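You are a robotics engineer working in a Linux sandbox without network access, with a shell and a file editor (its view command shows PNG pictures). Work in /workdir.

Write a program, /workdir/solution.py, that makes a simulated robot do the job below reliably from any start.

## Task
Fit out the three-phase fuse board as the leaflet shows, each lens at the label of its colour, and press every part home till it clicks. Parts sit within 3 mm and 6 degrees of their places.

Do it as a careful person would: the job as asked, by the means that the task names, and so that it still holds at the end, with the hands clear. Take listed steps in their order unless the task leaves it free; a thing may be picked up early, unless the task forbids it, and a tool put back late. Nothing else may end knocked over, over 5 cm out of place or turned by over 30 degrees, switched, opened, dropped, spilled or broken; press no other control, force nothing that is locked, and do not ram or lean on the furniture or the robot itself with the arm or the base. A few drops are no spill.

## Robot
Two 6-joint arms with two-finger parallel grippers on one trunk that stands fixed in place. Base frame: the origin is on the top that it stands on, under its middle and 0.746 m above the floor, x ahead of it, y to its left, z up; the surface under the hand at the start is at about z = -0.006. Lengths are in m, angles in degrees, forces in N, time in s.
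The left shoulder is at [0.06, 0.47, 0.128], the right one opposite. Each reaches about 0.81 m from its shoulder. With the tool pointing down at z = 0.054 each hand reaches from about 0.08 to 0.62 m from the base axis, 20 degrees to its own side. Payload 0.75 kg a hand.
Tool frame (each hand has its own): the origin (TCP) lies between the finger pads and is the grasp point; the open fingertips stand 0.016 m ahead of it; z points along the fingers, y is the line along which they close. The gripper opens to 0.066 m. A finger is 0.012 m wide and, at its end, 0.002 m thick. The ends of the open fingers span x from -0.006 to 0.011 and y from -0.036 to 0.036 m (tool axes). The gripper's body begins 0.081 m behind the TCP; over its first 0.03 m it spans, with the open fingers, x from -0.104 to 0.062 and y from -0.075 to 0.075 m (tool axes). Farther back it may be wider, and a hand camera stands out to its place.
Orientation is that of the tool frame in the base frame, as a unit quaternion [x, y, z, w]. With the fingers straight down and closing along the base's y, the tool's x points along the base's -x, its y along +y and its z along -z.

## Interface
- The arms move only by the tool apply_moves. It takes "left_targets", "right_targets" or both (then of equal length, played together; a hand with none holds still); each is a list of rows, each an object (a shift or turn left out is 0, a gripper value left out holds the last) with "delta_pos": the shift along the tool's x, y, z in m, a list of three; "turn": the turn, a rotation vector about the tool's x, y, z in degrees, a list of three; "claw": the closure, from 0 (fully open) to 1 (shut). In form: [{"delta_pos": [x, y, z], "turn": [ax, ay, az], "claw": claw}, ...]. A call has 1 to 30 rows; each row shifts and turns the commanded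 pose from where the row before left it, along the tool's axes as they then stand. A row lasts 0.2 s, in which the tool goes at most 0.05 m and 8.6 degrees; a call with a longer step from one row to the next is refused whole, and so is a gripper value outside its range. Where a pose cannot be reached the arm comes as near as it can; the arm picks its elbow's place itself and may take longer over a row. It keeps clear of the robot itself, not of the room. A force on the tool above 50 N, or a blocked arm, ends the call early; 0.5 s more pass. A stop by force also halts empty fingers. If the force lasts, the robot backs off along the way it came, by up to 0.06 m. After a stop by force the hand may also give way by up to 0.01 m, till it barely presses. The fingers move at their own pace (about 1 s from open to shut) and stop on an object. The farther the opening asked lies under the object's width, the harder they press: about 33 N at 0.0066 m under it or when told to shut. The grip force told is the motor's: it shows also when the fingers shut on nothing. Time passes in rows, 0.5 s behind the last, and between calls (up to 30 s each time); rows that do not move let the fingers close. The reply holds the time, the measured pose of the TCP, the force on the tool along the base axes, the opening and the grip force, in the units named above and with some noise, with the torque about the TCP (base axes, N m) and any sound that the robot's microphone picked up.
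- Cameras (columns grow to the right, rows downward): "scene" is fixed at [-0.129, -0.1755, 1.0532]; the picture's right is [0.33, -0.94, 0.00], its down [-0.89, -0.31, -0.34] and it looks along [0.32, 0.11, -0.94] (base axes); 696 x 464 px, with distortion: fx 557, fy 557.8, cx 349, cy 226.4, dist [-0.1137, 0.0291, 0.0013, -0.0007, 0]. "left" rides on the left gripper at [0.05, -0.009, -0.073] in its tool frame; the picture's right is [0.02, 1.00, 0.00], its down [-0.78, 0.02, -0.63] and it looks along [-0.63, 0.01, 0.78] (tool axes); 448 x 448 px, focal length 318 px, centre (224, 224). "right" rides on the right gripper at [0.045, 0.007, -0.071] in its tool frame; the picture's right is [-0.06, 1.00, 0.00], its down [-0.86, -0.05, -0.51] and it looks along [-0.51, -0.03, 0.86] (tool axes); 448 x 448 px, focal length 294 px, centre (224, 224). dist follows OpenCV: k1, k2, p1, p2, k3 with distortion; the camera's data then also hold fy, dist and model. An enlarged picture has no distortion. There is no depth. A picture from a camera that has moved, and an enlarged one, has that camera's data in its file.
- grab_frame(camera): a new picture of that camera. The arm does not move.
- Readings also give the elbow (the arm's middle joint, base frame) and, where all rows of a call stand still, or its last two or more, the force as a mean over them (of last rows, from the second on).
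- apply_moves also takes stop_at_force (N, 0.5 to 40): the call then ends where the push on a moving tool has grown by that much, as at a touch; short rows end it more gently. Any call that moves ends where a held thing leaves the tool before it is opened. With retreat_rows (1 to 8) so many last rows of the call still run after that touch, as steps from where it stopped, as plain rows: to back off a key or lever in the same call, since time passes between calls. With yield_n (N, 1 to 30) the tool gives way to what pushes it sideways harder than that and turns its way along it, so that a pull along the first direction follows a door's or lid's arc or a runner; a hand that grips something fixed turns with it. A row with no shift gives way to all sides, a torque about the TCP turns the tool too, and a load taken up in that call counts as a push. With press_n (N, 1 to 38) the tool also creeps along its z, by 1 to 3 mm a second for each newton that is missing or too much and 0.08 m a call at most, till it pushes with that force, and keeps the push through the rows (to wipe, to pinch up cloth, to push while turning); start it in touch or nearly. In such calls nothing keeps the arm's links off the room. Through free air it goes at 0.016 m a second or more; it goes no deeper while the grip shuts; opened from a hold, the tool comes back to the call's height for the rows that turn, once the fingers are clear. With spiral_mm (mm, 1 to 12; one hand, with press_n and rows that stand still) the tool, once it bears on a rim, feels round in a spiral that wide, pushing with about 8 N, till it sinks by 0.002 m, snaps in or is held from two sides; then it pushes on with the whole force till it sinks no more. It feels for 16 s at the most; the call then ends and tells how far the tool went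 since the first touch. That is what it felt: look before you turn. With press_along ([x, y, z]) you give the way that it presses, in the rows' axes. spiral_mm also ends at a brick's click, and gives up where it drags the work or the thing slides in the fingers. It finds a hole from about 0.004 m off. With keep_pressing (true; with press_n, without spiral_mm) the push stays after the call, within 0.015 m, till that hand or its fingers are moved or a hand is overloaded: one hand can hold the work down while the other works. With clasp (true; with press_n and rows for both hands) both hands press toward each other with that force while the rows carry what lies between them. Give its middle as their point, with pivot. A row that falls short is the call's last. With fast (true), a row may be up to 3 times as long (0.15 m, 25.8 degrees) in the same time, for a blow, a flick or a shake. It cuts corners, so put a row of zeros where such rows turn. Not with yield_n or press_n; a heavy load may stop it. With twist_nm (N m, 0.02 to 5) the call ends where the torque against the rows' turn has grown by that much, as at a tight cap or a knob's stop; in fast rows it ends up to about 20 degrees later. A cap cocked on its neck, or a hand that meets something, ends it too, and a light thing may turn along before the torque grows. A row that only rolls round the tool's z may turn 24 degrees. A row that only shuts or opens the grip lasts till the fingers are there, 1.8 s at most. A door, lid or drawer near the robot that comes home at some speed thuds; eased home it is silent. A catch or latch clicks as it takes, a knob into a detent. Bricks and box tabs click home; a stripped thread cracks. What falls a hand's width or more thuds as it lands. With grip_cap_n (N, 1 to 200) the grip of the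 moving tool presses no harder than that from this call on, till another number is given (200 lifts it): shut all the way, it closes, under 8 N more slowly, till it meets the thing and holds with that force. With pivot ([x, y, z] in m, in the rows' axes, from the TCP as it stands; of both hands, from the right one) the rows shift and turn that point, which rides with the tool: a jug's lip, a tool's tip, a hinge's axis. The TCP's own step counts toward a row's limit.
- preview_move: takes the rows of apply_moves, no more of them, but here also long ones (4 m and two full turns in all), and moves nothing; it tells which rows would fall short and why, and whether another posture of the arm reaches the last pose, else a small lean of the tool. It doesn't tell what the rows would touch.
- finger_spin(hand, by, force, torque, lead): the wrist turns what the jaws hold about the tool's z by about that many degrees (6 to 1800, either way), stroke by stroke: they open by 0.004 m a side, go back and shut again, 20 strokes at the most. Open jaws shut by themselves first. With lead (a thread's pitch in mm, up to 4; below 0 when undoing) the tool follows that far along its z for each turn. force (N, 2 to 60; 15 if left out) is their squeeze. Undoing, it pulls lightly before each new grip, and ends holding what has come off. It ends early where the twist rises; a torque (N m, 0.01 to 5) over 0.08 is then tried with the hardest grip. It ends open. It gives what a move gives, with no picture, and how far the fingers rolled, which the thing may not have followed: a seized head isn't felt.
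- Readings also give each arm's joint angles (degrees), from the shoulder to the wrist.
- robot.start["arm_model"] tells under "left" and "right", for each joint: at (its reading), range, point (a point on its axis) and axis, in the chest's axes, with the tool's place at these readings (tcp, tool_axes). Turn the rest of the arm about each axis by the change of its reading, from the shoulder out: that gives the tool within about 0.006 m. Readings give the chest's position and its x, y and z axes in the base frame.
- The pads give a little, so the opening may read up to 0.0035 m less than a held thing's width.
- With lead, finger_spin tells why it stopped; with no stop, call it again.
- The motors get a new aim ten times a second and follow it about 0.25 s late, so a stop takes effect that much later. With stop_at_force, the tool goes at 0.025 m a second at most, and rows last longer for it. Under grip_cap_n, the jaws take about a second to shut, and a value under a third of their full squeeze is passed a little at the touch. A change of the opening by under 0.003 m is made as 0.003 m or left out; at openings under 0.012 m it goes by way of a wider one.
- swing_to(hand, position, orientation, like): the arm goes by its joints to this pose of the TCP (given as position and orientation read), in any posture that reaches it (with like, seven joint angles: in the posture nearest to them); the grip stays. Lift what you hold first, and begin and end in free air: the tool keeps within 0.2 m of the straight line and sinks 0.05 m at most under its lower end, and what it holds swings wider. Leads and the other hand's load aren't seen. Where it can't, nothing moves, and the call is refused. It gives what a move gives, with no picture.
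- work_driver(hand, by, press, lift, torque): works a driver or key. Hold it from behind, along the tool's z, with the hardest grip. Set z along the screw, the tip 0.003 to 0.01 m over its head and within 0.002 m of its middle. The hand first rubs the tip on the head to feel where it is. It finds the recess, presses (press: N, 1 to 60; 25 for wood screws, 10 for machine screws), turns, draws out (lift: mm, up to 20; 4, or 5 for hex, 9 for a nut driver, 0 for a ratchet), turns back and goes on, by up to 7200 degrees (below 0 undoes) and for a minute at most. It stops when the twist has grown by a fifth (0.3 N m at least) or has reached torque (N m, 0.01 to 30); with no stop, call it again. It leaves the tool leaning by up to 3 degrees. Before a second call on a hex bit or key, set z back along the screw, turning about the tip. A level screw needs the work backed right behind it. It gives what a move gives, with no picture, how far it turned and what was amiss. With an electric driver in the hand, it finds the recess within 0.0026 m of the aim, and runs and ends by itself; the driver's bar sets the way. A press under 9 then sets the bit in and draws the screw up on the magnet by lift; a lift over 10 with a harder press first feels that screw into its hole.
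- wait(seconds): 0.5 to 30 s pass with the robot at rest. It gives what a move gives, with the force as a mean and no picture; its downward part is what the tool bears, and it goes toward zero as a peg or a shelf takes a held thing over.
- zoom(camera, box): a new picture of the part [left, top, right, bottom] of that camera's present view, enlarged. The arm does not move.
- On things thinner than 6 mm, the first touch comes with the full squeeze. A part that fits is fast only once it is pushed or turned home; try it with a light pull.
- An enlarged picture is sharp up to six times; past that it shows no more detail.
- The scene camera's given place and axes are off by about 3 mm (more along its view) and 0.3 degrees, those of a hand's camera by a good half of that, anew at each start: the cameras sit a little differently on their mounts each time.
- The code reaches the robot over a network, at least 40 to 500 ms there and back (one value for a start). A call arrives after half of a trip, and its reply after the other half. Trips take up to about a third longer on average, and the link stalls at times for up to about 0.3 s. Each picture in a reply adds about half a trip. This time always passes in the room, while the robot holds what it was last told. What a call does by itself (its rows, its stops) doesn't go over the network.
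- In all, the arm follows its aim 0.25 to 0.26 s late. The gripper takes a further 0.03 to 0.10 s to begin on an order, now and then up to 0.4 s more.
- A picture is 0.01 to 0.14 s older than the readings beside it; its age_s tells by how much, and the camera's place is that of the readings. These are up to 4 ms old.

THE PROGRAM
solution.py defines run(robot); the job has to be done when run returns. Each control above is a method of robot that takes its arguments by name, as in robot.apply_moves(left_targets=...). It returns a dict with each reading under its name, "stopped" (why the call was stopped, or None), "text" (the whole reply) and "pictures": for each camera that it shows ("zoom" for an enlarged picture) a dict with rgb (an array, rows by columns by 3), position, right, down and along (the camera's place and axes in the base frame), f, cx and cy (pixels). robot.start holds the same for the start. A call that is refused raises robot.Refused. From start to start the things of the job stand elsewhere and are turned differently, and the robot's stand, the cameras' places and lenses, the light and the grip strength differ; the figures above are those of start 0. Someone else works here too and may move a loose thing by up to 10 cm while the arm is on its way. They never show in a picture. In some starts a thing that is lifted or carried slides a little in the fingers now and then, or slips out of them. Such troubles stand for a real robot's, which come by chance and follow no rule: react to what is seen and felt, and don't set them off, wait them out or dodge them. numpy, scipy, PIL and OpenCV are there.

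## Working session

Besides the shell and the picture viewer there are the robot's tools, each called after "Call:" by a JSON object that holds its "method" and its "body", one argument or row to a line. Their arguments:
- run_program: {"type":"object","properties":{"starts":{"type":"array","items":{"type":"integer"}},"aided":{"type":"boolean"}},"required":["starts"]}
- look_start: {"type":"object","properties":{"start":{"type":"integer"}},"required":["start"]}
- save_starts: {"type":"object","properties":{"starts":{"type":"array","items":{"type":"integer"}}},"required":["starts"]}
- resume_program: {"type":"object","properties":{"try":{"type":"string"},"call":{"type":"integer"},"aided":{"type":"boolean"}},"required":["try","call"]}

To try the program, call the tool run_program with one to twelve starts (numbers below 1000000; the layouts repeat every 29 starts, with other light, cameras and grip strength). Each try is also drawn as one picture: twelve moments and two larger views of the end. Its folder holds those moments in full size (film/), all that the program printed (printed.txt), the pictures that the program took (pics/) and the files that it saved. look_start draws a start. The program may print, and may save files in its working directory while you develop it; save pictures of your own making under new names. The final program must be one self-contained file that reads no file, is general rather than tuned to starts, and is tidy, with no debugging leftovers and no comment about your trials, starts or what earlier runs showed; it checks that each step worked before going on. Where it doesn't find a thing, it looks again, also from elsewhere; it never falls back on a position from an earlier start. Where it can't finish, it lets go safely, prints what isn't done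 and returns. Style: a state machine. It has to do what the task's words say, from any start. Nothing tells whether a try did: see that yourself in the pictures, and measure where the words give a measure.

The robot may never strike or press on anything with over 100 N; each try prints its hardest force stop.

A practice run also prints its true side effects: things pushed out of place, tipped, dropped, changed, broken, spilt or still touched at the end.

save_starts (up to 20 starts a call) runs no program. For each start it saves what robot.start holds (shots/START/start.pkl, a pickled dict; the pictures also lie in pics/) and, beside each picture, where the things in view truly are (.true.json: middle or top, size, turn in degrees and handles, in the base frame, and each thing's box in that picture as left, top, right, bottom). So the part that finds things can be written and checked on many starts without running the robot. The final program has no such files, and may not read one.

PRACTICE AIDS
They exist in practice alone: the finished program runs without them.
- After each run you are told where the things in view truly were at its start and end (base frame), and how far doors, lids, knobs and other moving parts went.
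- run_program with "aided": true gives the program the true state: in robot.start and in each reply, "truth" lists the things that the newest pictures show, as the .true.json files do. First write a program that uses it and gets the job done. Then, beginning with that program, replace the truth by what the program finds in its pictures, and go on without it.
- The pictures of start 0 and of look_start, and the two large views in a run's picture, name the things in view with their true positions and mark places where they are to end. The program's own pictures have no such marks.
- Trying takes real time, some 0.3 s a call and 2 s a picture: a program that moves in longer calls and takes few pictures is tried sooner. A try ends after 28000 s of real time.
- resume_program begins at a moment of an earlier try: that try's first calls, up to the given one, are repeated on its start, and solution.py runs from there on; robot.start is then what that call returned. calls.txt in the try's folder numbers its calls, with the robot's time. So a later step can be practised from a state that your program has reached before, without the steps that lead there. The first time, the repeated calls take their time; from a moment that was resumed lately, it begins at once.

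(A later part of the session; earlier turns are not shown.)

```bash
cd /workdir && cat src/j_routes.py src/g_terrain.py
```

```text
# ---------------------------------------------------------------- choosing grasps and routes

PAD = np.array([2.7, 0, 13]) * MM  # where a part is held between the fingers
TIPS = np.array([2.7, 0, 17]) * MM
CLEARANCE = 0.011                  # by so much the fingers open wider than a part
STANDOFF = 0.045                   # from so far back the hand looks at a part before it takes it
ROUND_ABOUT = range(-180, 180, 15)
FROM_ABOVE = range(-60, 61, 10)
FROM_BELOW = range(120, 241, 15)
ASLANT = rot(-29 * X) @ Y  # level, when a base leans on its pins

# Where the pads' middle lies on the part, the axis along which they close, the width there, the
# height that the fingertips keep above, the hand's turns about that axis, and a penalty.
HOLDS = {
    "base": [((0, 0, 13), Y, 36, 2, FROM_ABOVE, 0), ((0, 0, 19), Y, 36, 2, FROM_ABOVE, 1.5),
             ((0, 0, 10), Y, 36, 2, FROM_BELOW, 1)]
    + [((24 * k, 0, 14), Y, 36, 2, ROUND_ABOUT, 3) for k in SIDES]
    + [((0, 9, 12), k * Z, 24, 0, range(-45, 46, 15), 1) for k in SIDES]
    + [((x, 0, 11), k * ASLANT, 42.4, 0, range(-45, 46, 15), 4 + abs(x) / 10) for k in SIDES for x in (-20, 0, 20)],
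    "carrier": [((0, 0, 17), Y, 18, 12, range(-40, 41, 10), 0), ((0, 0, 18), X, 50, 12.5, FROM_ABOVE, 1),
                ((0, 0, 5), Y, 30, 1.5, FROM_ABOVE, 2), ((0, 0, 5), Y, 30, 0, FROM_BELOW, 1),
                ((0, 0, 5), X, 60, 0.5, ROUND_ABOUT, 2)]
    + [((0, 9 * k, 5), X, 60, 0.5, range(-60 * k, -151 * k, -15 * k), 4) for k in SIDES]
    + [((0, 4, 13), k * Z, 26, 0, range(-30, 31, 15), 6) for k in SIDES],
    "lamp": [((0, 0, 5), Y, 37.6, 1.5, FROM_ABOVE, 0), ((0, 0, 14), Y, 24, 10.3, range(-40, 41, 10), 3),
             ((0, 0, -13), Y, 21.8, -24, range(90, 271, 15), 1)],
    "lens": [((0, 0, 6.5), Y, 32.6, 2, FROM_ABOVE, 0), ((0, 0, 6.5), Y, 32.6, 0, range(75, 286, 15), 0),
             ((0, 0, 11), Y, 32.6, 2, range(-30, 31, 15), 4)]}
# The tilt at which a part may be let go on the table, the tilt at which it comes to rest, and a penalty.
RELEASES = {"base": ((14, 29, 1), (29, 29, 0), (42, 29, 2)), "carrier": ((25, 43, 2), (43, 43, 0), (111, 111, 0), (130, 111, 2)),
            "lamp": ((0, 0, 0), (70, 70, 4)), "lens": ((0, 0, 0),)}
# The height of the fingertips and their opening when they press on a part from above.
PRESSES = {"base": (24, 0), "lamp": (9, 27), "carrier": (26, 0), "lens": (23.7, 14)}
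SET_DOWN_COST, HAND_OVER_COST = 8, 22


def grasps(kind, scale):
    """The tool's poses in a part's frame, with the part's width and a penalty for each."""
    found = []
    for centre, closing, width, floor, pitches, penalty in HOLDS[kind]:
        for pitch in pitches:
            approach = rot(pitch * closing) @ (-Y if abs(closing[2]) == 1 else unit(closing * closing[2] - Z))
            R = np.c_[np.cross(closing, approach), closing, approach]
            lowest = centre[2] * scale + 4 * approach[2] - 4.75 * abs(R[2, 0])
            place = np.array(centre) * scale + max(floor * scale - lowest, 0) * Z
            found.append((pose(R, place * MM) @ shift(-PAD), width * scale * MM, penalty))
    return [np.array(column) for column in zip(*found)]


def lean(tools):
    return angle(tools[..., :3, 2], -Z)


def effort(arm, tools, openings, fixed, loose=None):
    """How awkward each of these tool poses is: infinite where it is out of reach or blocked."""
    openings = np.broadcast_to(np.minimum(openings, WIDEST), tools.shape[:-2])
    costs = np.full(openings.shape, np.inf)
    wrists = apply(tools, -arm.kin.lengths[2] * Z) - arm.kin.shoulder
    near = (norm(wrists) < arm.kin.lengths[:2].sum()) & (wrists[..., 0] > 0.01) & (wrists[..., 2] > -0.08)
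    chosen = np.argwhere(near)
    for first in range(0, len(chosen), 1000):
        batch = tuple(chosen[first:first + 1000].T)
        costs[batch] = awkwardness(arm, tools[batch], openings[batch], fixed, loose)
    return costs


def awkwardness(arm, tools, openings, fixed, loose):
    """Weighs how near the joints come to their limits and the hand to things, at these poses and on the way there."""
    q, room = arm.joints(tools)
    gap = body_gap(arm, q)
    for beside in (shift(STANDOFF * Z) @ tools, tools @ shift(-STANDOFF * Z)):
        other, other_room = arm.joints(beside)
        room = np.minimum(np.minimum(room, other_room), 50 - np.abs(other - q).max(1))
        gap = np.minimum(gap, body_gap(arm, other))
    fingers, hand = apply(tools, finger_points(openings)), apply(tools, HAND_POINTS)
    cost = 0.3 * np.maximum(12 - room, 0) + 0.1 * np.maximum(30 - q[:, 4], 0) + np.maximum(1 - gap / 0.024, 0) ** 2 * 30
    for failure in arm.failures:
        cost += 8 * np.exp(-(norm(tools[:, :3, 3] - failure[:3, 3]) / 0.07) ** 2 - (norm(rotvec(inv(failure) @ tools)) / 30) ** 2)
    cost += np.clip(fixed.depth(fingers, 5) / 0.002, 0, 3) + np.clip(fixed.depth(hand, 18) / 0.005 + 3, 0, 3)
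    if loose is not None:
        cost += np.clip(loose.depth(fingers) / 0.0012, 0, 25) + np.clip(loose.depth(fingers, 4) / 0.004, 0, 3)
        cost += np.clip(loose.depth(hand, 12) / 0.0003 + 10, 0, 200)
    blocked = (room < 2.5) | (gap < -0.015) | (fixed.depth(fingers) > 0.001) | (fixed.depth(hand, 12) > -0.005)
    return np.where(blocked, np.inf, cost)


class Routes:
    """The ways by which a part of one kind gets to a seat: straight, by way of the table or by way of the other hand."""

    def __init__(self, kind, bench, arms):
        self.kind, self.bench, self.arms, self.shape = kind, bench, arms, bench.shapes[kind]
        self.holds, self.widths, self.penalties = grasps(kind, bench.scale)
        self.turns = turn(np.arange(0, 360, 15 if kind in ROUND else 180)[:, None] * Z)
        self.seats = np.array([bench.T @ bench.seat(kind, column) for column in range(3)])
        self.releases, self.rests, self.risks = self.placements()
        spins = turn(np.arange(0, 360, 90 if kind in ROUND else 180)[:, None] * Z)
        self.takers = (spins[:, None] @ self.holds).reshape(-1, 4, 4)
        self.meetings = pose([rot(a * Z) @ rot(b * X) @ rot(c * Z) for a in range(0, 360, 45) for b in range(15, 180, 30)
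                              for c in range(0, 360, 30)], [0.25, 0, 0.22])
        self.putting = {arm: self.handling(arm, self.releases, self.holds, self.widths).min(1) for arm in arms}
        self.regaining = {arm: self.handling(arm, self.rests, self.holds, self.widths).min(1) for arm in arms}
        self.taking = {arm: self.meeting(arm, self.takers) for arm in arms}
        self.clashes = self.clash(self.holds)

    def other(self, arm):
        return self.arms[1 - self.arms.index(arm)]

    def placements(self):
        """Poses in which the part can be let go on level ground, those in which it then rests, and their penalties."""
        fixed, shape = self.bench.fixed, self.shape
        spots = np.array(list(itertools.product(np.arange(0.12, 0.42, 0.02), np.arange(-0.3, 0.31, 0.025), [0])))
        margin = int(shape.radius / MM) + 6
        spots[:, 2] = fixed.height(spots, margin)
        level = spots[(spots[:, 2] - fixed.height(spots, -margin) < MM) & (spots[:, 2] < self.bench.T[2, 3] - 0.02)]
        spots = []
        for spot in level:
            if all(norm(spot - other) > 0.045 for other in spots):
                spots.append(spot)

        def resting(spot, yaw, tilt):
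            R = rot(yaw * Z) @ rot(tilt * X)
            return pose(R, spot - R @ shape.middle - np.min((shape.hull - shape.middle) @ R[2]) * Z)

        found = [(resting(spot, yaw, release), resting(spot, yaw, rest), risk) for spot in spots
                 for release, rest, risk in RELEASES[self.kind] for yaw in range(0, 360 if release else 1, 30)]
        return [np.array(column) for column in zip(*found)]

    def handling(self, arm, poses, holds, widths, loose=None):
        """The cost of taking or leaving the part in each of these poses, for each turn and hold."""
        tools = poses[:, None, None] @ self.turns[:, None] @ holds
        return effort(arm, tools, widths + CLEARANCE, self.bench.fixed, loose) + 2 * (lean(tools) / 45) ** 2

    def seating(self, arm, column, holds, widths, short=0.0):
        """The cost of bringing the part so far short of home, for each turn and hold.

        The hand should stand upright and see the board.
        """
        tools = shift(short * Z) @ self.seats[column] @ self.turns[:, None] @ holds
        sight = angle((tools @ arm.mount)[..., :3, 2], -Z)
        unfit = (lean(tools) > 52) | (norm(apply(holds, PAD)[:, :2]) > 0.01)
        endways = holds[:, 0, 1] ** 2
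        return (effort(arm, tools, widths + CLEARANCE, self.bench.fixed) + 10 * (lean(tools) / 45) ** 2 + 8 * endways
                + 0.25 * np.maximum(sight - 50, 0) + np.where(unfit, np.inf, 0))

    def meeting(self, arm, holds):
        """The cost of holding the part in each pose in which the hands may meet."""
        tools = self.meetings[:, None] @ holds
        inward = -tools[..., 1, 2] * np.sign(arm.kin.shoulder[1])
        return effort(arm, tools, WIDEST, self.bench.fixed) + np.where(inward > 0.6, 2 * (lean(tools) / 90) ** 2, np.inf)

    def clash(self, holds):
        """Infinite for each pair of a giver's and a taker's hold that are in each other's way."""
        crossed = np.abs(holds[:, :3, 1] @ self.takers[:, :3, 1].T) < 0.3
        apart = norm(apply(holds, PAD)[:, None] - apply(self.takers, PAD)) > 0.021
        return np.where((crossed | apart) & (angle(holds[:, None, :3, 2], self.takers[:, :3, 2]) > 118), 0, np.inf)

    def onward(self, part, column):
        """What is left to do, as a cost: for each arm and hold, for each placement, and for each arm as a taker."""
        taken = np.zeros(len(self.rests), bool)
        for shape, T in self.bench.clutter(but=part):
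            distances = norm(apply(self.rests, self.shape.middle) - apply(T, shape.middle))
            taken |= distances < shape.radius + self.shape.radius + 0.03
        holding = {arm: self.seating(arm, column, self.holds, self.widths).min(0) for arm in self.arms}
        for _ in range(4):
            lying = np.min([(self.regaining[arm] + self.penalties + holding[arm]).min(1) for arm in self.arms], 0)
            lying = np.where(taken, np.inf, lying + self.risks + SET_DOWN_COST)
            taking = {arm: self.taking[arm] + np.resize(self.penalties + holding[arm], len(self.takers)) + HAND_OVER_COST
                      for arm in self.arms}
            for arm in self.arms:
                by_table = (self.putting[arm] + lying[:, None]).min(0)
                by_hand = [(giving + (taking[self.other(arm)] + clash).min(1)).min()
                           for giving, clash in zip(self.taking[arm].T, self.clashes)]
                holding[arm] = np.min([holding[arm], by_table, by_hand], 0)
        return holding, lying, taking

    def best_pick(self, part, column, moved=(0, 0, 0)):
        """The cost, the arm, the part's turn, the hold and the width with which a loose part is best taken for a seat."""
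        holding, T = self.onward(part, column)[0], shift(moved) @ part.T
        loose = Terrain(-1, self.bench.clutter(but=part))
        costs = np.array([self.handling(arm, T[None], self.holds, self.widths, loose)[0] + self.penalties + holding[arm]
                          for arm in self.arms])
        arm, spin, hold = np.unravel_index(costs.argmin(), costs.shape)
        return costs.min(), self.arms[arm], self.turns[spin], self.holds[hold], self.widths[hold]

    def best_nudge(self, part, column):
        """The cost, the arm and the tool's first and last pose for pushing a part to where it can be taken."""
        fixed, loose = self.bench.fixed, Terrain(-1, self.bench.clutter())
        middle, points = self.bench.middle(part), apply(part.T, self.shape.point)
        turns = [rot(yaw * Z) @ rot(pitch * Y) @ DOWN for yaw in range(0, 360, 30) for pitch in range(-45, 46, 15)]
        found = []
        for way in circle(1, 0, n=12):
            behind = middle - (np.max((middle - points) @ way) + 0.01) * way
            starts = np.vstack([pose(turns, behind + height * Z) for height in (-0.005, 0.005)]) @ shift(-TIPS)
            ends = shift(0.045 * way) @ starts
            scraping = max(fixed.depth(points + gone * way) for gone in np.arange(0, 0.036, 0.005))
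            outlook = min(self.best_pick(part, column, 0.035 * way)[0], 40) + 100 * norm(middle + 0.035 * way - 0.25 * X)
            for arm in self.arms:
                costs = effort(arm, starts, 0, fixed, loose) + effort(arm, ends, 0, fixed) + 2 * (lean(starts) / 45) ** 2
                found.append((costs.min() + outlook + scraping / 0.0003, arm, starts[costs.argmin()], ends[costs.argmin()]))
        return min(found, key=lambda each: each[0])

    def still_good(self, part, arm, hold, width):
        """Whether a hold can be reached on the part as it lies."""
        return np.isfinite(effort(arm, (part.T @ hold)[None], width + CLEARANCE, self.bench.fixed)[0])

    def next_steps(self, part, column, arm, hold, width):
        """For a held part, the best way to fit it, to set it down and to hand it over, each with its cost first."""
        _, lying, taking = self.onward(part, column)
        holds, widths = hold[None], np.array([width])
        seat = np.min([self.seating(arm, column, holds, widths, short * MM) + 1.2 * short for short in (0, 2, 4)], 0)
        release = self.handling(arm, self.releases, holds, widths, Terrain(-1, self.bench.clutter(but=part)))[..., 0]
        release += np.minimum(lying, 500)[:, None]
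        offer = self.meeting(arm, holds) + taking[self.other(arm)] + self.clash(holds)
        spot, spin = np.unravel_index(release.argmin(), release.shape)
        meeting, taker = np.unravel_index(offer.argmin(), offer.shape)
        return ((seat.min(), self.turns[seat.argmin()]),
                (release.min(), self.releases[spot] @ self.turns[spin], self.rests[spot]),
                (offer.min(), self.meetings[meeting], self.takers[taker], self.widths[taker % len(self.widths)]))


def best_press(bench, arms, kind, column):
    """The arm, the tool's pose in the part's frame and the opening with which to press on a part in its seat."""
    height, opening = np.array(PRESSES[kind]) * bench.scale * MM
    holds = np.array([pose(rot(yaw * Z) @ rot(pitch * Y) @ DOWN, (height + 4.75 * MM * np.sin(np.radians(abs(pitch)))) * Z)
                      for yaw in range(0, 360, 15) for pitch in range(-50, 51, 10)]) @ shift(-TIPS)
    tools = bench.T @ bench.seat(kind, column) @ shift(0.013 * Z) @ holds
    costs = np.array([effort(arm, tools, opening, bench.fixed) + 10 * (lean(tools) / 45) ** 2 for arm in arms])
    arm, hold = np.unravel_index(costs.argmin(), costs.shape)
    return arms[arm], holds[hold], opening


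# ---------------------------------------------------------------- keeping clear

class Terrain:
    """The heights of the things on the table, on a grid."""

    CELL, CORNER, SIZE = 2.5 * MM, np.array([-0.25, -0.9]), np.array([460, 720])

    def __init__(self, level, things):
        heights = np.full(self.SIZE, level, np.float32)
        for shape, T in things:
            for corners, planes in zip(shape.corners, shape.planes):
                window = tuple(slice(index.min(), index.max() + 1) for index in self.cells(apply(T, corners)))
                places = np.moveaxis(np.mgrid[window], 0, -1) * self.CELL + self.CORNER
                planes = planes @ inv(T) + [0, 0, 1e-9, 0]
                cuts = -(places @ planes[:, :2].T + planes[:, 3]) / planes[:, 2]
                top, bottom = cuts[..., planes[:, 2] > 0].min(-1), cuts[..., planes[:, 2] < 0].max(-1)
                heights[window] = np.maximum(heights[window], np.where(top > bottom, top, level))
        self.maps = {0: heights}

    def cells(self, points):
        index = np.clip((points[..., :2] - self.CORNER) / self.CELL + 0.5, 0, self.SIZE - 1).astype(int)
        return index[..., 0], index[..., 1]

    def height(self, points, margin=0):
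        """The height of the highest thing within margin mm of each point."""
        if margin not in self.maps:
            self.maps[margin] = grown(self.maps[0], margin * MM / self.CELL)
        return self.maps[margin][self.cells(points)]

    def depth(self, points, margin=0):
        """How far the lowest of a set of points lies under that height."""
        return (self.height(points, margin) - points[..., 2]).max(-1)


def ring(corners, z):
    """Points round a level polygon that is mirrored in y."""
    corners = np.array(corners + [(x, -y) for x, y in corners[::-1]], float)
    points = [np.linspace(a, b, int(norm(b - a) / 25) + 1, endpoint=False)
              for a, b in zip(corners, np.roll(corners, -1, 0))]
    return np.insert(np.vstack(points), 2, z, 1)


HAND_POINTS = MM * np.vstack([ring([(28, 60), (-26, 60)], -50), ring([(62, 18), (25, 75), (-35, 75)], -70),
                              ring([(-50, 70), (-108, 32)], -86), ring([(35, 50), (-112, 32)], -140),
                              ring([(40, 40), (-40, 40)], -200)])
# Balls round the hand (x, y, z, radius) that have to keep clear of the robot's feet.
HAND_BALLS = MM * np.array([(0, 36, 10, 13), (0, -36, 10, 13), (15, 68, -104, 37), (15, -68, -104, 37),
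                            (-66, 0, -113, 53), (8, 0, -167, 33), (45, 0, -105, 30)])


def body_gap(arm, q):
    """How far the hand keeps from its arm's foot and from the mast's."""
    balls = apply(arm.kin.tool(q), HAND_BALLS[:, :3])
    posts = ((arm.kin.shoulder[:2], 0.017, 0.117), (arm.kin.shoulder[:2], 0.094, 0.064), (0, 0.068, 0.047))
    return np.min([np.hypot(norm(balls[..., :2] - place), np.maximum(balls[..., 2] - top, 0)) - radius - HAND_BALLS[:, 3]
                   for place, top, radius in posts], (0, -1))


def finger_points(opening):
    """Points on the two fingers, for one opening or for each of several."""
    tip, root = FINGER[0].reshape(2, 4, 3)
    levels = tip + np.array([0, 0.1, 0.22, 0.38, 0.62, 1])[:, None, None] * (root - tip)
    points = MM * np.concatenate([levels, (levels[:, :2] + levels[:, 2:]) / 2], 1).reshape(-1, 3)
    points = points + np.asarray(opening)[..., None, None] / 2 * Y
    return np.concatenate([points, points * [1, -1, 1]], -2)


def clear_path(arm, goal, terrain, load):
    """Joint readings that lead to goal, with the shoulder raised so far that the hand passes over things."""
    points = np.vstack([HAND_POINTS, finger_points(WIDEST), load])
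    raises = np.arange(0, 40, 1.5)[:, None] * np.eye(6)[1]
    straight = np.linspace(arm.q, goal, 30)
    bulge = np.sin(np.linspace(0, np.pi, 30))[:, None] * [0, 1, 1, 1, 1, 0]
    found = []
    for drawn_in in (0, 0.4, 0.8):
        paths = (straight + drawn_in * bulge * (arm.home - straight))[:, None] - raises
        depths = np.maximum(terrain.depth(apply(arm.true_pose(paths), points), 18), -body_gap(arm, paths)) + 0.014
        costs = 1000 * np.maximum(depths, 0) + raises[:, 1] / 10 + 1000 * (paths[..., 1] < arm.kin.limits[1, 0] + 3)
        best = costs.argmin(1)
        best = np.minimum(np.maximum.accumulate(best), np.maximum.accumulate(best[::-1])[::-1])
        found.append((costs.min(1).max() + 2 * drawn_in, paths[np.arange(30), best]))
    path = min(found, key=lambda each: each[0])[1]
    return np.vstack([np.maximum(path, arm.kin.limits[:, 0] + 2), goal])


def viewpoint(arm, target, distance, terrain, way=-Z):
    """Joint readings at which the hand's camera looks at target about that way, and their cost."""
    leans = [0 * Z] + [rot(a * Z) @ X * lean for lean in (12, 24, 36) for a in range(0, 360, 30)]
    R = (rot(leans)[:, None] @ rot(np.arange(0, 360, 20)[:, None] * Z) @ DOWN).reshape(-1, 3, 3)
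    rays = R @ unit(np.array([0, -0.2, 1]))
    tools = pose(R, target - distance * rays) @ inv(arm.mount)
    q, room = arm.joints(tools)
    blocked = terrain.depth(apply(tools, np.vstack([HAND_POINTS, finger_points(WIDEST)])), 18) > -0.02
    costs = angle(rays, way) + 0.08 * np.abs(q - arm.q).max(1) + 1000 * (blocked | (room < 8) | (body_gap(arm, q) < 0.02))
    return q[costs.argmin()], costs.min()
```

```bash
cd /workdir && cat src/f_arm.py src/e_kin.py
```

```text
# ---------------------------------------------------------------- an arm

WIDEST = 0.066
SAG = np.array([0, 0.148, 0.14, 0.6, 0.45, 0])          # degrees per N m of weight
STICK = np.array([0.33, 0.12, 0.11, 0.13, 0.11, 0.27])  # degrees by which friction holds a joint back
STICK_LOADED = np.array([0, 0.083, 0.08, 0, 0, 0])      # more of that per N m of weight
STIFFNESS = np.array([43, 265, 227, 10, 37, 10])        # N m per radian


class Arm:
    """Moves one arm to true poses, allowing for its joints' play, sag and friction.

    errors holds the joints' offsets (degrees), the shift of the arm's foot (m) and the shift (m)
    and turn (rad) of the camera on the hand. The calibration keeps it up to date.
    """

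    def __init__(self, robot, side):
        self.robot, self.side = robot, side
        model, chest = robot.start["arm_model"][side], np.array(robot.start["chest position"])
        self.kin = Kinematics(model, chest)
        tool = pose(Rotation.from_matrix(np.transpose(model["tool_axes"])).as_matrix(), model["tcp"] + chest)
        self.mount = inv(tool) @ View(robot.start["pictures"][side]).T
        self.errors = np.zeros(15)
        self.bias, self.drift = np.zeros((2, 6)), np.zeros(6)
        self.latched, self.failures = 0, []
        self.read(robot.start)
        self.aim, self.aim_known = self.q.copy(), False
        self.home = self.joints(pose(DOWN, self.kin.shoulder + [0.19, 0, 0.1]))[0]

    def read(self, reply):
        self.reply = reply
        axes = Rotation.from_quat(reply[self.side + "_orientation"]).as_matrix()
        self.q = self.kin.joints(pose(axes, reply[self.side + "_position"]))[0]
        self.force = np.array(reply[self.side + "_force"])
        self.opening = reply[self.side + "_opening"]

    def call(self, control, **arguments):
        """Calls the robot, and counts the parts that are heard to click home or to pop loose."""
        reply = getattr(self.robot, control)(**arguments)
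        sounds = " ".join(line for line in reply["text"].splitlines() if line.startswith("heard"))
        self.latched += sounds.count("snap") + sounds.count("click") - sounds.count("pop")
        return reply

    def true_pose(self, q, errors=None):
        errors = self.errors if errors is None else errors
        return shift(errors[6:9]) @ self.kin.tool(q + errors[:6])

    def camera_pose(self, q, errors=None):
        errors = self.errors if errors is None else errors
        return self.true_pose(q, errors) @ nudged(self.mount, errors[9:])

    @property
    def T(self):
        return self.true_pose(self.q)

    def joints(self, T):
        """The readings at which the tool truly stands at T, and their room in degrees."""
        q, room = self.kin.joints(shift(-self.errors[6:9]) @ T)
        q = q - self.errors[:6]
        return q, np.minimum(room, np.minimum(q - self.kin.limits[:, 0], self.kin.limits[:, 1] - q).min(-1))

    def lag(self, q, way):
        """How far the joints rest from their aims after going that way (-1 to 1 each)."""
        weight = self.kin.gravity(q)
        learnt = (self.bias[0] * (1 - way) + self.bias[1] * (1 + way)) / 2
        return SAG * weight - way * (STICK + STICK_LOADED * np.abs(weight)) + learnt + self.drift

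    def send(self, aims=(), opening=None, rest=0, **options):
        """Aims the joints at each of these in turn, a row each; returns whether all rows ran."""
        poses = self.kin.tool([self.aim] + list(aims))
        limit = 3 if options.get("fast") else 1
        rows = []
        for A, B in zip(poses, poses[1:]):
            n = int(max(norm(B[:3, 3] - A[:3, 3]) / 0.049, norm(rotvec(inv(A) @ B)) / 8.5) / limit) + 1
            way = between(A, B, np.linspace(0, 1, n + 1))
            rows += [{"delta_pos": D[:3, 3].tolist(), "turn": rotvec(D).tolist()} for D in inv(way[:-1]) @ way[1:]]
        rows += [{"delta_pos": [0, 0, 0]} for _ in range(rest)]
        if opening is not None:
            rows[0]["claw"] = float(np.clip(1 - opening / WIDEST, 0, 1))
        self.aim = np.array(aims[-1]) if len(aims) else self.aim
        for first in range(0, len(rows), 30):
            self.read(self.call("apply_moves", **{self.side + "_targets": rows[first:first + 30]}, **options))
            if self.reply["stopped"] or "out of reach" in self.reply["text"]:
                self.aim, self.aim_known = self.q.copy(), False
                return False
        return True

    def follow(self, path, learn=False, strain=0, **options):
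        """Takes the joints through these readings, a row each; in free air it can learn their lag.

        strain is added to the aims, to make the tool push.
        """
        path = np.asarray(path)
        ahead = path[np.minimum(np.arange(len(path)) + 1, len(path) - 1)]
        way = np.tanh((ahead - np.vstack([self.q, self.q, path])[:len(path)]) / 0.06)
        self.drift = self.drift * 0.88 ** len(path)
        start = [self.q - self.lag(self.q, way[0])] if len(path) > 1 else np.zeros((0, 6))
        done = self.send(np.vstack([start, path - self.lag(path, way)]) + strain, **options)
        if done and learn:
            miss = np.clip(self.q - path[-1], -0.5, 0.5)
            self.bias = np.clip(self.bias + 0.12 * miss * np.clip([-way[-1], way[-1]], 0, 1), -0.5, 0.5)
            self.drift = self.drift + 0.7 * miss * np.abs(way[-1])
        return done

    def strain(self, force, point):
        """By how much the aims must lead the joints for the tool to push with that force at a point."""
        wrench = np.r_[force, np.cross(point - self.T[:3, 3], force)]
        return np.degrees(self.kin.jacobian(self.q).T @ wrench / STIFFNESS)

    def line(self, T, pace=0.012, **options):
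        """Goes straight to T, pace metres a row."""
        step = difference(T, self.T)
        n = int(max(norm(step[:3]) / pace, np.degrees(norm(step[3:])) / 7)) + 1
        return self.follow(self.joints(between(self.T, T, np.arange(1, n + 1) / n))[0], **options)

    def glide(self, path, **options):
        """Runs along a path of joint readings, easing in and out."""
        path = np.vstack([self.q, path])
        poses = self.kin.tool(path)
        steps = np.max([norm(np.diff(poses[:, :3, 3], axis=0)) / 0.05, norm(rotvec(inv(poses[:-1]) @ poses[1:])) / 15,
                        np.abs(np.diff(path, axis=0) / [9, 8, 9, 14, 12, 18]).max(1)], 0)
        gone = np.r_[0, np.cumsum(steps + 1e-9)]
        rows = np.arange(int(gone[-1]) + 3)
        progress = np.cumsum(np.minimum(np.minimum(rows, rows[::-1]) + 0.7, 2.5))
        places = progress / progress[-1] * gone[-1]
        return self.follow(np.transpose([np.interp(places, gone, joint) for joint in path.T]), fast=True, **options)

    def swing(self, q):
        """Aims the joints afresh, so that the aim is known again."""
        aim = q - self.lag(q, np.tanh((q - self.q) / 0.06))
        T = self.kin.tool(aim)
        self.read(self.call("swing_to", hand=self.side, position=T[:3, 3].tolist(), like=self.kin.as_read(aim),
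                            orientation=Rotation.from_matrix(T[:3, :3]).as_quat().tolist()))
        self.aim, self.aim_known = aim, not self.reply["stopped"]

    def look(self, box=None):
        """A picture from the hand's camera, or an enlarged part of one."""
        if box is None:
            view = View(self.call("grab_frame", camera=self.side)["pictures"][self.side])
        else:
            view = View(self.call("zoom", camera=self.side, box=[int(v) for v in box])["pictures"]["zoom"])
        self.q = self.kin.joints(view.T @ inv(self.mount))[0]
        view.arm, view.q, view.T = self, self.q, self.camera_pose(self.q)
        view.covered = view.silhouette(finger_shape(self.opening), self.T, view.f / 50)
        return view

    def find_fingertips(self):
        """Learns from a picture of the open fingers where the camera truly sits on the hand."""
        view = self.look()
        view.T, view.covered = self.mount, np.ones_like(view.covered)
        for side in SIDES:
            tip = view.project(np.array([2.7 * MM, side * self.opening / 2, 17 * MM]))
            cv2.circle(view.covered, tuple(tip.astype(int).tolist()), 45, 0, -1)
        fit = Fit(finger_shape(self.opening), np.eye(4), [view], certainty(0.004, 0.2), (14, 7, 3))
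        note('tips', self.side, fit.support, fit.T[:3, 3] / MM)  #D
        if fit.support > 0.7:
            self.errors[9:12] = -fit.T[:3, 3]
        return fit.support > 0.7


class Calibration:
    """Estimates the board's place and size together with the arms' errors (a Kalman filter)."""

    ARM_SPREAD = np.r_[0.5, 0.5, 0.6, 2.5, 2.5, 3, [3 * MM] * 3, [0.5 * MM] * 3, [np.radians(0.2)] * 3]

    def __init__(self, arms, board, scale):
        self.arms = list(arms)
        self.state = np.r_[board[:3, 3], rotvec(board)[2], scale, arms[0].errors, arms[1].errors]
        self.covariance = np.diag(np.r_[0.015, 0.015, 0.008, 2, 0.03, self.ARM_SPREAD, self.ARM_SPREAD] ** 2)

    @property
    def board(self):
        return pose(rot(self.state[3] * Z), self.state[:3])

    @property
    def scale(self):
        return self.state[4]

    def errors(self, state, arm):
        first = 5 + 15 * self.arms.index(arm)
        return state[first:first + 15]

    def learn(self, view, fit, scale):
        """Takes in a fit of the board, made at that scale; returns whether it was credible."""
        arm, seen = view.arm, inv(view.T) @ fit.T
        seen[:3, 3] *= 1 - 0.025 * seen[2, 3]  # blur eats into the dark board's edges, so that it looks farther

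        def mismatch(state):
            found = pose(seen[:3, :3], seen[:3, 3] * state[4] / scale)
            return difference(arm.camera_pose(view.q, self.errors(state, arm)) @ found,
                              pose(rot(state[3] * Z), state[:3]))

        to_board = lever(fit.T[:3, 3] - view.T[:3, 3])
        noise = inv(fit.information / 2 + certainty(0.1, 30)) + to_board @ inv(certainty(1.1 * MM, 0.25)) @ to_board.T
        miss = mismatch(self.state)
        slopes = np.array([(mismatch(self.state + 1e-5 * e) - miss) / 1e-5 for e in np.eye(len(self.state))]).T
        weight = inv(slopes @ self.covariance @ slopes.T + noise)
        self.surprise = miss @ weight @ miss  #D
        if miss @ weight @ miss > 50:
            return False
        gain = self.covariance @ slopes.T @ weight
        self.state = self.state - gain @ miss
        self.covariance = self.covariance - gain @ slopes @ self.covariance
        for each in self.arms:
            each.errors = self.errors(self.state, each)
        return True


# ---------------------------------------------------------------- kinematics

DOWN = np.diag([-1.0, 1.0, -1.0])
LINK_TO_TOOL = np.array([[0, 0, 1.0], [0, 1, 0], [-1, 0, 0]])


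def about(axis, degrees):
    return rot(np.asarray(degrees, float)[..., None] * axis)


class Kinematics:
    """One arm's six joints (degrees): waist, shoulder, elbow, forearm roll, wrist bend, tool roll."""

    LIVE = [0, 1, 3, 4, 5, 6]

    def __init__(self, model, chest):
        point, axis, at = (np.array(model[key])[self.LIVE] for key in ("point", "axis", "at"))
        upper, fore, hand = point[2] - point[1], point[4] - point[2], model["tcp"] - point[4]
        self.shoulder = point[1] + chest
        self.lengths = norm(np.array([upper, fore, hand]))
        self.sign = np.sign([axis[0, 2], 1, 1, axis[3] @ fore, 1, axis[5] @ hand])
        self.crook = np.degrees(np.arctan2(upper @ np.cross(axis[1], Z), upper[2])) - at[1]
        self.limits = np.array(model["range"])[self.LIVE]

    def chain(self, q):
        """The tool's pose, and a point on each joint's axis and that axis."""
        q = np.asarray(q, float)
        waist = about(Z, q[..., 0])
        upper = waist @ about(Y, q[..., 1] + self.crook - 90)
        fore = waist @ about(Y, q[..., 1] + q[..., 2] - 90) @ about(X, q[..., 3])
        hand = fore @ about(Y, q[..., 4]) @ about(X, q[..., 5])
        elbow = self.shoulder + self.lengths[0] * upper[..., 0]
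        wrist = elbow + self.lengths[1] * fore[..., 0]
        shoulder = np.broadcast_to(self.shoulder, elbow.shape)
        points = np.stack([shoulder, shoulder, elbow, wrist, wrist, wrist], -2)
        axes = np.stack([waist[..., 2], waist[..., 1], waist[..., 1], fore[..., 0], fore[..., 1], hand[..., 0]], -2)
        return pose(hand @ LINK_TO_TOOL, wrist + self.lengths[2] * hand[..., 0]), points, axes

    def tool(self, q):
        return self.chain(q)[0]

    def jacobian(self, q):
        T, points, axes = self.chain(q)
        return np.c_[np.cross(axes, T[:3, 3] - points), axes].T

    def gravity(self, q):
        """The torques (N m) with which the arm's weight pulls on its joints."""
        T, points, axes = self.chain(q)
        elbow, wrist = points[..., 2, :], points[..., 3, :]
        weights = ((7.8, 0.3 * self.shoulder + 0.7 * elbow, 2), (7.2, 0.37 * elbow + 0.63 * wrist, 3),
                   (9.0, apply(T, np.array([-0.004, 0, -0.11])), 6))
        return sum(-weight * np.cross(axes, place[..., None, :] - points)[..., 2] * (np.arange(6) < joints)
                   for weight, place, joints in weights)

    def joints(self, T):
        """Joint angles for tool poses, and how many degrees they keep from any limit or dead point."""
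        upper, fore, hand = self.lengths
        wrist = T[..., :3, 3] - hand * T[..., :3, 2] - self.shoulder
        span = norm(wrist)
        lift = np.degrees(np.arccos(np.clip((upper ** 2 + span ** 2 - fore ** 2) / (2 * upper * span), -1, 1)))
        bend = np.degrees(np.arccos(np.clip((span ** 2 - upper ** 2 - fore ** 2) / (2 * upper * fore), -1, 1)))
        waist = np.degrees(np.arctan2(wrist[..., 1], wrist[..., 0]))
        shoulder, elbow = angle(wrist, Z) - lift - self.crook, bend + self.crook
        forearm = about(Z, waist) @ about(Y, shoulder + elbow - 90)
        M = np.swapaxes(forearm, -1, -2) @ T[..., :3, :3] @ LINK_TO_TOOL.T
        q = np.stack([waist, shoulder, elbow,
                      np.degrees(np.arctan2(M[..., 1, 0], -M[..., 2, 0])),
                      np.degrees(np.arccos(np.clip(M[..., 0, 0], -1, 1))),
                      np.degrees(np.arctan2(M[..., 0, 1], M[..., 0, 2]))], -1)
        room = np.minimum(q - self.limits[:, 0], self.limits[:, 1] - q).min(-1)
        return q, np.minimum(room, np.minimum(bend - 18, q[..., 4] - 5))

    def as_read(self, q):
        """The seven joint angles as the robot names them."""
        return np.insert(q * self.sign, 2, 0).tolist()
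```

```bash
cd /workdir && sed -n 296,324p src/k_job.py; ls; ls tries 2>/dev/null | tail -5; cat lg.sh; cat sm.sh
```

```text
    def approach(self):
        """Brings the open hand before the part and checks from close by what it is and how it lies.

        sunk is how much lower than reckoned the ground under the part looks from here.
        """
        arm, part = self.arm, self.part
        self.picks += 1
        self.reach(arm, part.T @ self.hold @ shift(-STANDOFF * Z), opening=WIDEST)
        view = arm.look()
        sighting = self.refit(view, part.T, 16, 12, certainty(0.01, 3 if part.kind in ROUND else 8))
        self.sunk = max(self.bench.fixed.depth(apply(sighting.T, self.routes.shape.hull), -6), 0)
        change = difference(shift(self.sunk * Z) @ sighting.T, part.T)
        note('refit', sighting.score, sighting.evidence, sighting.share, change[:3] / MM, np.degrees(change[3:]), self.sunk / MM); show(view, [(self.routes.shape, sighting.T)], 'refit')  #D
        part.score = sighting.score
        rival = self.bench.recognise(view, self.bench.middle(part)) if sighting.score < 0.93 else None
        if rival and rival.score > max(sighting.score + 0.05, 0.9) and rival.evidence > sighting.evidence + 15:
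            self.bench.forget(part)
            self.bench.add(rival)
            return self.choose
        if sighting.score < 0.66 or sighting.share < 0.5 or sighting.colour != part.colour:
            self.bench.forget(part)
            return self.search
        part.T = shift(self.sunk * Z) @ sighting.T
        as_planned = norm(change[:3]) < 0.002 and norm(change[3:]) < np.radians(3)
        return self.grasp if as_planned or self.routes.still_good(part, arm, self.hold, self.width) else self.choose

    def close_on(self, arm, T, width):
        """Moves the open fingers round the part and shuts them; returns whether they hold it as planned."""
        self.move(arm, T @ shift(-0.032 * Z), opening=width + CLEARANCE, learn=True)
__pycache__
build.sh
dev.py
ed.py
exp
final_v1.py
last.py
lg.sh
m.py
pics
runs
rv.py
shots
sm.sh
solution.py
src
start0
stats.py
tmp
tools.py
#!/bin/bash
# compact view of a run's log: lg.sh 014_16
grep -nE "^  (choose|PRINT|verify|meet|search|gone|peck [^0]|peck 0 [^0]|END|\[.*(pop|thud|stop|reach|left the|short))" runs/${1/_/_start}/log.txt | sed -E 's/ +/ /g; s/\(the readings.*//; s/apply_moves //; s/(verify \w+ \w+ [0-9.]+).*/\1/; s/(peck [-0-9.]+ [-0-9.]+).*/\1/' | cut -c1-130
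#!/bin/bash
# one-paragraph summary of every start in a run: sm.sh 017
for d in runs/$1_start*; do s=${d##*start}
echo "$s: $(grep -c 'All twelve' $d/log.txt)ok $(grep -c 'set down' $d/log.txt)dn $(grep -c 'STATE press' $d/log.txt)pr $(grep -c '^  peck' $d/log.txt)pk $(grep -c '^  search' $d/log.txt)se $(grep -c 'STATE approach' $d/log.txt)ap $(grep -c '^  meet' $d/log.txt)ho | $(grep -nE "PRINT|pop'|thud|left the tool|its limit|robot's body|gone" $d/log.txt | grep -v 'All twelve' | sed -E "s/: +/:/; s/\[.*(pop|thud|left the tool|limit at [0-9]+|robot's body).*/\1/; s/PRINT //" | cut -c1-70 | tr '\n' '|' | cut -c1-600)"
done
```

```bash
cd /workdir && cat rv.py exp/t_rival2.py; cat ed.py; cat exp/debug.py
```

```text
"""reload a logged view: rv.load('014_28',262) -> view, record, bench-like"""
import pickle,glob,json,numpy as np,cv2,os,importlib,sys
from PIL import Image
import subprocess
src=''.join(open(f).read() for f in sorted(glob.glob('/workdir/src/*.py')))
src='\n'.join(l for l in src.split('\n') if not l.rstrip().endswith('#D'))
exec(compile(src,'sol','exec'))
np.set_printoptions(precision=2,suppress=True,linewidth=200)
_c={}
def logof(run):
    d='/workdir/runs/'+run.replace('_','_start')
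    if d not in _c: _c[d]=pickle.load(open(d+'/log.pkl','rb'))
    return d,_c[d]
def load(run,n,tag=None):
    d,L=logof(run)
    rec=[v for v in L['views'] if v['n']==n and tag in (None,v['tag'])][0]
    f=sorted(glob.glob(f"{d}/pics/*.png"),key=lambda f:int(os.path.basename(f).split('_')[0]))[2+rec['pic']]
    j=json.load(open(f[:-4]+'.json'))
    j['rgb']=np.array(Image.open(f).convert('RGB'))
    v=View(j,rec['T']); v.raw=j['rgb']
    v.covered=v.silhouette(finger_shape(rec['opening']),rec['tool'],v.f/50)
    return v,rec
def draw(view,items,k=2,box=None,gamma=0.6):
    im=(255*(view.raw/255.)**gamma).astype(np.uint8)
    im=np.ascontiguousarray(cv2.resize(im,None,fx=k,fy=k,interpolation=cv2.INTER_CUBIC)[...,::-1])
    for (shape,T),col in zip(items,[(255,0,255),(0,255,255),(255,255,0),(0,0,255)]*5):
        idx,_=shape.outline(apply(inv(T),view.T[:3,3]))
        for u,v in (view.project(apply(T,shape.point[idx]))+0.5)*k-0.5:
            if abs(u)<5000 and abs(v)<5000: cv2.circle(im,(int(u*8),int(v*8)),7,col,-1,cv2.LINE_AA,3)
    if box is not None:
        c,h=box; c=np.clip(np.array(c),h,448-h).astype(int)
        im=im[int((c[1]-h)*k):int((c[1]+h)*k),int((c[0]-h)*k):int((c[0]+h)*k)]
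    return im
def grid(ims,n,path='/workdir/tmp/m.png'):
    h=max(i.shape[0] for i in ims); w=max(i.shape[1] for i in ims)
    ims=[np.pad(i,((0,h-i.shape[0]),(0,w-i.shape[1]),(0,0))) for i in ims]
    ims+= [np.zeros_like(ims[0])]*(-len(ims)%n)
    cv2.imwrite(path,np.vstack([np.hstack(ims[i:i+n]) for i in range(0,len(ims),n)]))
import sys,time; sys.path.insert(0,'/workdir')
from rv import *
def benchof(run,rec):
    d,L=logof(run)
    class R: start=L['start']
    arms=[Arm(R,'left'),Arm(R,'right')]
    c=Calibration(arms,np.eye(4),1); c.state=rec['cal']
    b=Bench(arms,c); b.fitted=rec['fitted']; b.leaflet=rec['leaflet']; b.rebuild(); return b
if __name__=='__main__':
  al=pickle.load(open('/workdir/tmp/refits.pkl','rb'))
  ims=[]
  for run,n,kind,sc,ev,nx in al:
    if not 0.66<=sc<(0.8 if kind=='lamp' else 0.9): continue
    v,rec=load(run,n,'refit'); b=benchof(run,rec); T=rec['items'][0]; sh=b.shapes[kind]
    t=time.process_time(); r=b.recognise(v,apply(T,sh.middle)); t=time.process_time()-t
    s=f'{run} {n} {kind} tilt {angle(T[:3,2],Z):.0f} {sc} {ev} {nx} | '
    if r: s+=f'{r.kind} {angle(r.T[:3,2],Z):.0f} dz{angle(r.T[:3,2],T[:3,2]):.0f} d{norm(b.middle(r)-apply(T,sh.middle))/MM:.0f} {r.score:.2f} {r.evidence:.0f} {"<<<" if r.evidence>ev and r.score>sc+0.03 else ""}'
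    print(s,f'{t:.1f}s',flush=True)
    if r and r.evidence>ev and r.score>sc+0.03:
        im=draw(v,[(sh,T),(b.shapes[r.kind],r.T)],box=(v.project(apply(T,sh.middle)),100)); cv2.putText(im,f'{run} {n}',(5,20),0,0.6,(0,255,0),2); ims.append(im)
  grid(ims,4)
def edit(p,*pairs):
    p='/workdir/src/'+p; s=open(p).read()
    for a,b in pairs:
        assert s.count(a)==1,(p,a,s.count(a))
        s=s.replace(a,b)
    open(p,'w').write(s)
def cut(p,a,b,new):
    p='/workdir/src/'+p; s=open(p).read(); i=s.index(a); j=s.index(b,i) if b else len(s); open(p,'w').write(s[:i]+new+s[j:])


import pickle, time, traceback
FORCE_NUDGE={}
np.set_printoptions(precision=2,suppress=True,linewidth=200)
KIND={'porcelain fuse base':'base','panel lamp body':'lamp','porcelain fuse carrier':'carrier','lamp lens':'lens'}
NP=[0]; LOG=open('log.txt','w'); SPY=[None]
def fmt(x):
    if isinstance(x,(float,np.floating)): return f'{x:.2f}'.rstrip('0').rstrip('.') if abs(x)<10 else f'{x:.1f}'
    if isinstance(x,np.ndarray):
        if x.ndim==0: return fmt(float(x))
        m=np.abs(x).max(); return '['+' '.join(f'{v:.{3 if m<0.7 and len(x)==3 and x[0]>0.05 and abs(x[2])<0.3 and False else 2 if m<1 else 1 if m<50 else 0}f}' for v in x.ravel())+']'
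    if isinstance(x,tuple): return '('+' '.join(map(fmt,x))+')'
    return str(x)
def note(*a):
    s=SPY[0]; LOG.write((f'{s.n} t{s.clock:.0f} ' if a[0]=='STATE' else '  ')+' '.join(map(fmt,a))+'\n'); LOG.flush()
_print=print
def print(*a): note('PRINT',*a); _print(*a)
def desc(G):
    c=apply(G,PAD)/MM; ax='xyz'[np.abs(G[:3,1]).argmax()]
    return f"{ax}({c[0]:.0f},{c[2]:.0f})p{angle(G[:3,2],-Z):.0f}"
def show(view,items,tag='',extra=None):
    im=np.ascontiguousarray(np.clip(view.rgb,0,255).astype(np.uint8)[...,::-1])
    if extra is not None: im[...,1]=np.maximum(im[...,1],(extra*255).astype(np.uint8))
    for shape,T in items:
        idx,_=shape.outline(apply(inv(T),view.T[:3,3]))
        W=apply(T,shape.point[idx]); W=W[(W-view.T[:3,3])@view.T[:3,2]>0.01]
        for u,v in view.project(W):
            if abs(u)<5000 and abs(v)<5000: cv2.circle(im,(int(u*8),int(v*8)),5,(255,0,255),-1,cv2.LINE_AA,3)
    cv2.imwrite(f'v{SPY[0].n:04d}_{tag}.jpg',im)
    SPY[0].views.append(dict(n=SPY[0].n,pic=SPY[0].pics,tag=tag,T=view.T,items=[T for _,T in items],tool=view.arm.T,opening=view.arm.opening,cal=SPY[0].job.bench.calibration.state,fitted=list(SPY[0].job.bench.fitted),leaflet=dict(SPY[0].job.bench.leaflet)))
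def compare(job):
    s=SPY[0]
    for p in job.bench.parts:
        m=job.bench.middle(p); t=min([t for t in s.seen if t['name'] in KIND],key=lambda t:norm(m-t['centre']),default=None)
        note('part',p.kind,p.colour,m/MM,angle(p.T[:3,2],Z),p.score,*((KIND[t['name']],t['tilt'],(m-t['centre'])/MM) if t else ()))
_init=Job.__init__
def _init2(self,robot): robot.job=self; self.dbg=[]; _init(self,robot)
Job.__init__=_init2
class Spy:
    def __init__(s,r): s.r=r; s.start=r.start; s.Refused=r.Refused; s.n=0; s.pics=0; s.seen=list(r.start.get('truth') or []); s.log=[]; s.views=[]; s.clock=0; SPY[0]=s; s.t0=time.time()
    def close(s):
        pickle.dump(dict(log=s.log,views=s.views,start=s.start),open('log.pkl','wb')); note('END',s.clock,'cpu',time.process_time(),'real',time.time()-s.t0,'pics',s.pics); _print(' '*3000)
    def __getattr__(s,name):
        def call(**kw):
            s.n+=1; r=getattr(s.r,name)(**kw); s.clock=r.get('clock',s.clock); s.pics+=bool(r.get('pictures'))
            s.seen=list(r.get('truth') or [])+s.seen[:400] if r.get('pictures') else s.seen
            s.log.append((name,kw,{k:v for k,v in r.items() if k!='pictures'}))
            x=[l for l in r['text'].split('\n') if not l.startswith(('left_','right_','chest','clock','left joints','right joints','taken','stops so far')) and 'times; it has' not in l]
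            if x and not r.get('pictures'): note('[',s.n,name,str(x)[:260])
            return r
        return call
```

```bash
cd /workdir && grep -n "STATE" runs/021_start83/log.txt | awk '$1+0>100' | sed -n 1,3p; awk '/^16[0-9] t|^17[0-9] t|^18[0-9] t|^19[0-9] t/{f=1} /^2[0-9][0-9] t/{f=0} f' runs/021_start83/log.txt | cut -c1-170 | head -60
```

```text
108:104 t168 STATE insert
116:114 t180 STATE verify
119:115 t180 STATE choose
163 t252 STATE verify
  board 0.98 1303.7 [0.49 -0.47 -0.65] [-0.26 0.38 -0.14]
  verify lamp True 0.8
164 t252 STATE choose
  choose lamp 1 2.06 right [0.44 -0.14 0.03] tilt 10.6 y(0,7)p20 lean 9.51
164 t252 STATE approach
  refit 0.93 254.4 1 [-0.52 0.39 -0.46] [-2.7 -2.8 -0.1] 4.76
  recognise lamp 3.62 0.9 240.4 1 [0.44 -0.14 0.03]
167 t261 STATE grasp
  pre [2.3 -0.7 -19.4]
  at [0.7 -0.4 -1.5] [0.17 0.07 0.26] [0.8 1.7 7.4]
  closed 35.6 36.6
172 t269 STATE route
  hold 0.82 [-0.93 -0.23 0.76] [-3.2 -1.3 -0.9] -0.96
  route 2.29 8.46 44.3
173 t269 STATE align
  hover right [62 44 46 -13 70 -134] lean 21.6
  hold 0.82 [-1.2 -0.3 1.2] [-0.5 -1.3 0.1] -0.96
  board 0.94 3537.8 [-0.45 -0.56 -0.58] [-0.15 -0.01 -0.13]
  hold 0.79 [-1.3 -0.4 1.5] [-0.0 -1.3 0.1] -0.96
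  board 0.94 3473.5 [-0.27 -0.78 -0.48] [0.19 -0.04 -0.11]
  miss 1.95 kin [-1.2 0.1 30.0] seen [-1.4 -1.0 29.6] [-0.23 0.48 0.35]
179 t277 STATE insert
  peck -0.3 0 [-0.0 0.1 24.8] 23.3
  push 0 [-7.0 -15.0 -1.1] [0.6 1.9 20.7] [0.34 -0.21 0.01]
  push 0 [5.6 10.9 8.9] [-0.6 -0.6 19.7] [0.09 0.33 -0.05]
  push 11.0 [4.0 5.5 13.7] [1.4 -0.4 19.2] [-1.8 -1.5 -0.8]
  push 22.0 [-4.5 -11.6 23.5] [13.1 -1.1 11.0] [-1.6 -4.6 -1.2]
  push 22.0 [10.1 10.5 22.8] [13.3 -0.9 10.5] [-3.5 -3.1 -2.1]
  push 31.0 [1.9 -8.8 27.0] [15.5 -0.5 7.9] [-4.0 -4.4 -2.5]
  [ 188 apply_moves ['stopped in row 1 (right hand): the force on the tool passed its limit at 50 N (the readings are from after the stop); the commanded pose is now the 
190 t290 STATE verify
  board 0.93 3615.3 [-0.45 -0.52 -0.97] [-0.09 -0.20 -0.10]
  verify lamp False 0.21
191 t290 STATE search
  search [0.38 0.04 0.01] 1 5.45
194 t293 STATE choose
  choose lamp 2 0.59 right [0.36 -0.33 0.02] tilt 0.38 y(0,6)p10 lean 9.62
194 t293 STATE approach
  refit 0.79 173.4 1 [-1.5 -2.0 -0.5] [0.49 -0.60 -0.32] 0.59
  recognise lamp 0.58 0.8 173.2 1 [0.36 -0.33 0.02]
196 t298 STATE grasp
  pre [-0.5 1.0 -20.7]
  at [0.37 0.23 -0.43] [-0.03 -0.02 0.09] [0.6 2.1 4.3]
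  closed 35.2 36.6
```

```bash
cd /workdir && grep -n "ENTRY" src/*.py | head -3; cat exp/t_stuck.py | head -40
```

```text
src/c_models.py:27:ENTRY = {"base": 9, "lamp": 24, "carrier": 13, "lens": 8}  # the height over its seat at which a part enters it
src/k_job.py:393:        self.entry = ENTRY[self.part.kind] * self.bench.scale * MM
import glob,re,collections,numpy as np
out=collections.defaultdict(list)
for f in sorted(glob.glob('/workdir/runs/01[6-8]*/log.txt')+glob.glob('/workdir/runs/02*/log.txt')):
    L=open(f).read().split('\n'); kind=None
    for i,l in enumerate(L):
        if l.startswith('  choose'): kind=l.split()[1]
        if l.startswith('  peck'):
            entry=float(l.split()[-1]); hs=[];j=i+1; snap=False
            while L[j].startswith(('  push','  [')):
                if L[j].startswith('  push'):
                    g=re.findall(r'\[([^\]]*)\]',L[j]); hs.append((float(L[j].split()[1]),float(g[1].split()[2]),np.hypot(*map(float,g[1].split()[:2]))))
                elif 'snap' in L[j]: snap=True
                j+=1
            entered='STATE verify' in L[j]
            hard=[hs[k-1][1] for k in range(1,len(hs)) if hs[k][0]>8.5]
            out[kind].append((round(entry-hard[0],1) if hard and entered else None,round(entry-hs[-1][1],1),entered,snap,f.split('/')[-2],i,round(max(h[2] for h in hs),1)))
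for k,v in out.items():
    print(k,len(v))
    print('  depth at first hard push',sorted((x[0],x[3],x[4][1:3]+'_'+x[4][9:]) for x in v if x[0] is not None)[:14])
    print('  depth when refused',sorted(x[1] for x in v if not x[2]))
    print('  side',sorted((x[6],x[3]) for x in v)[-10:])
```

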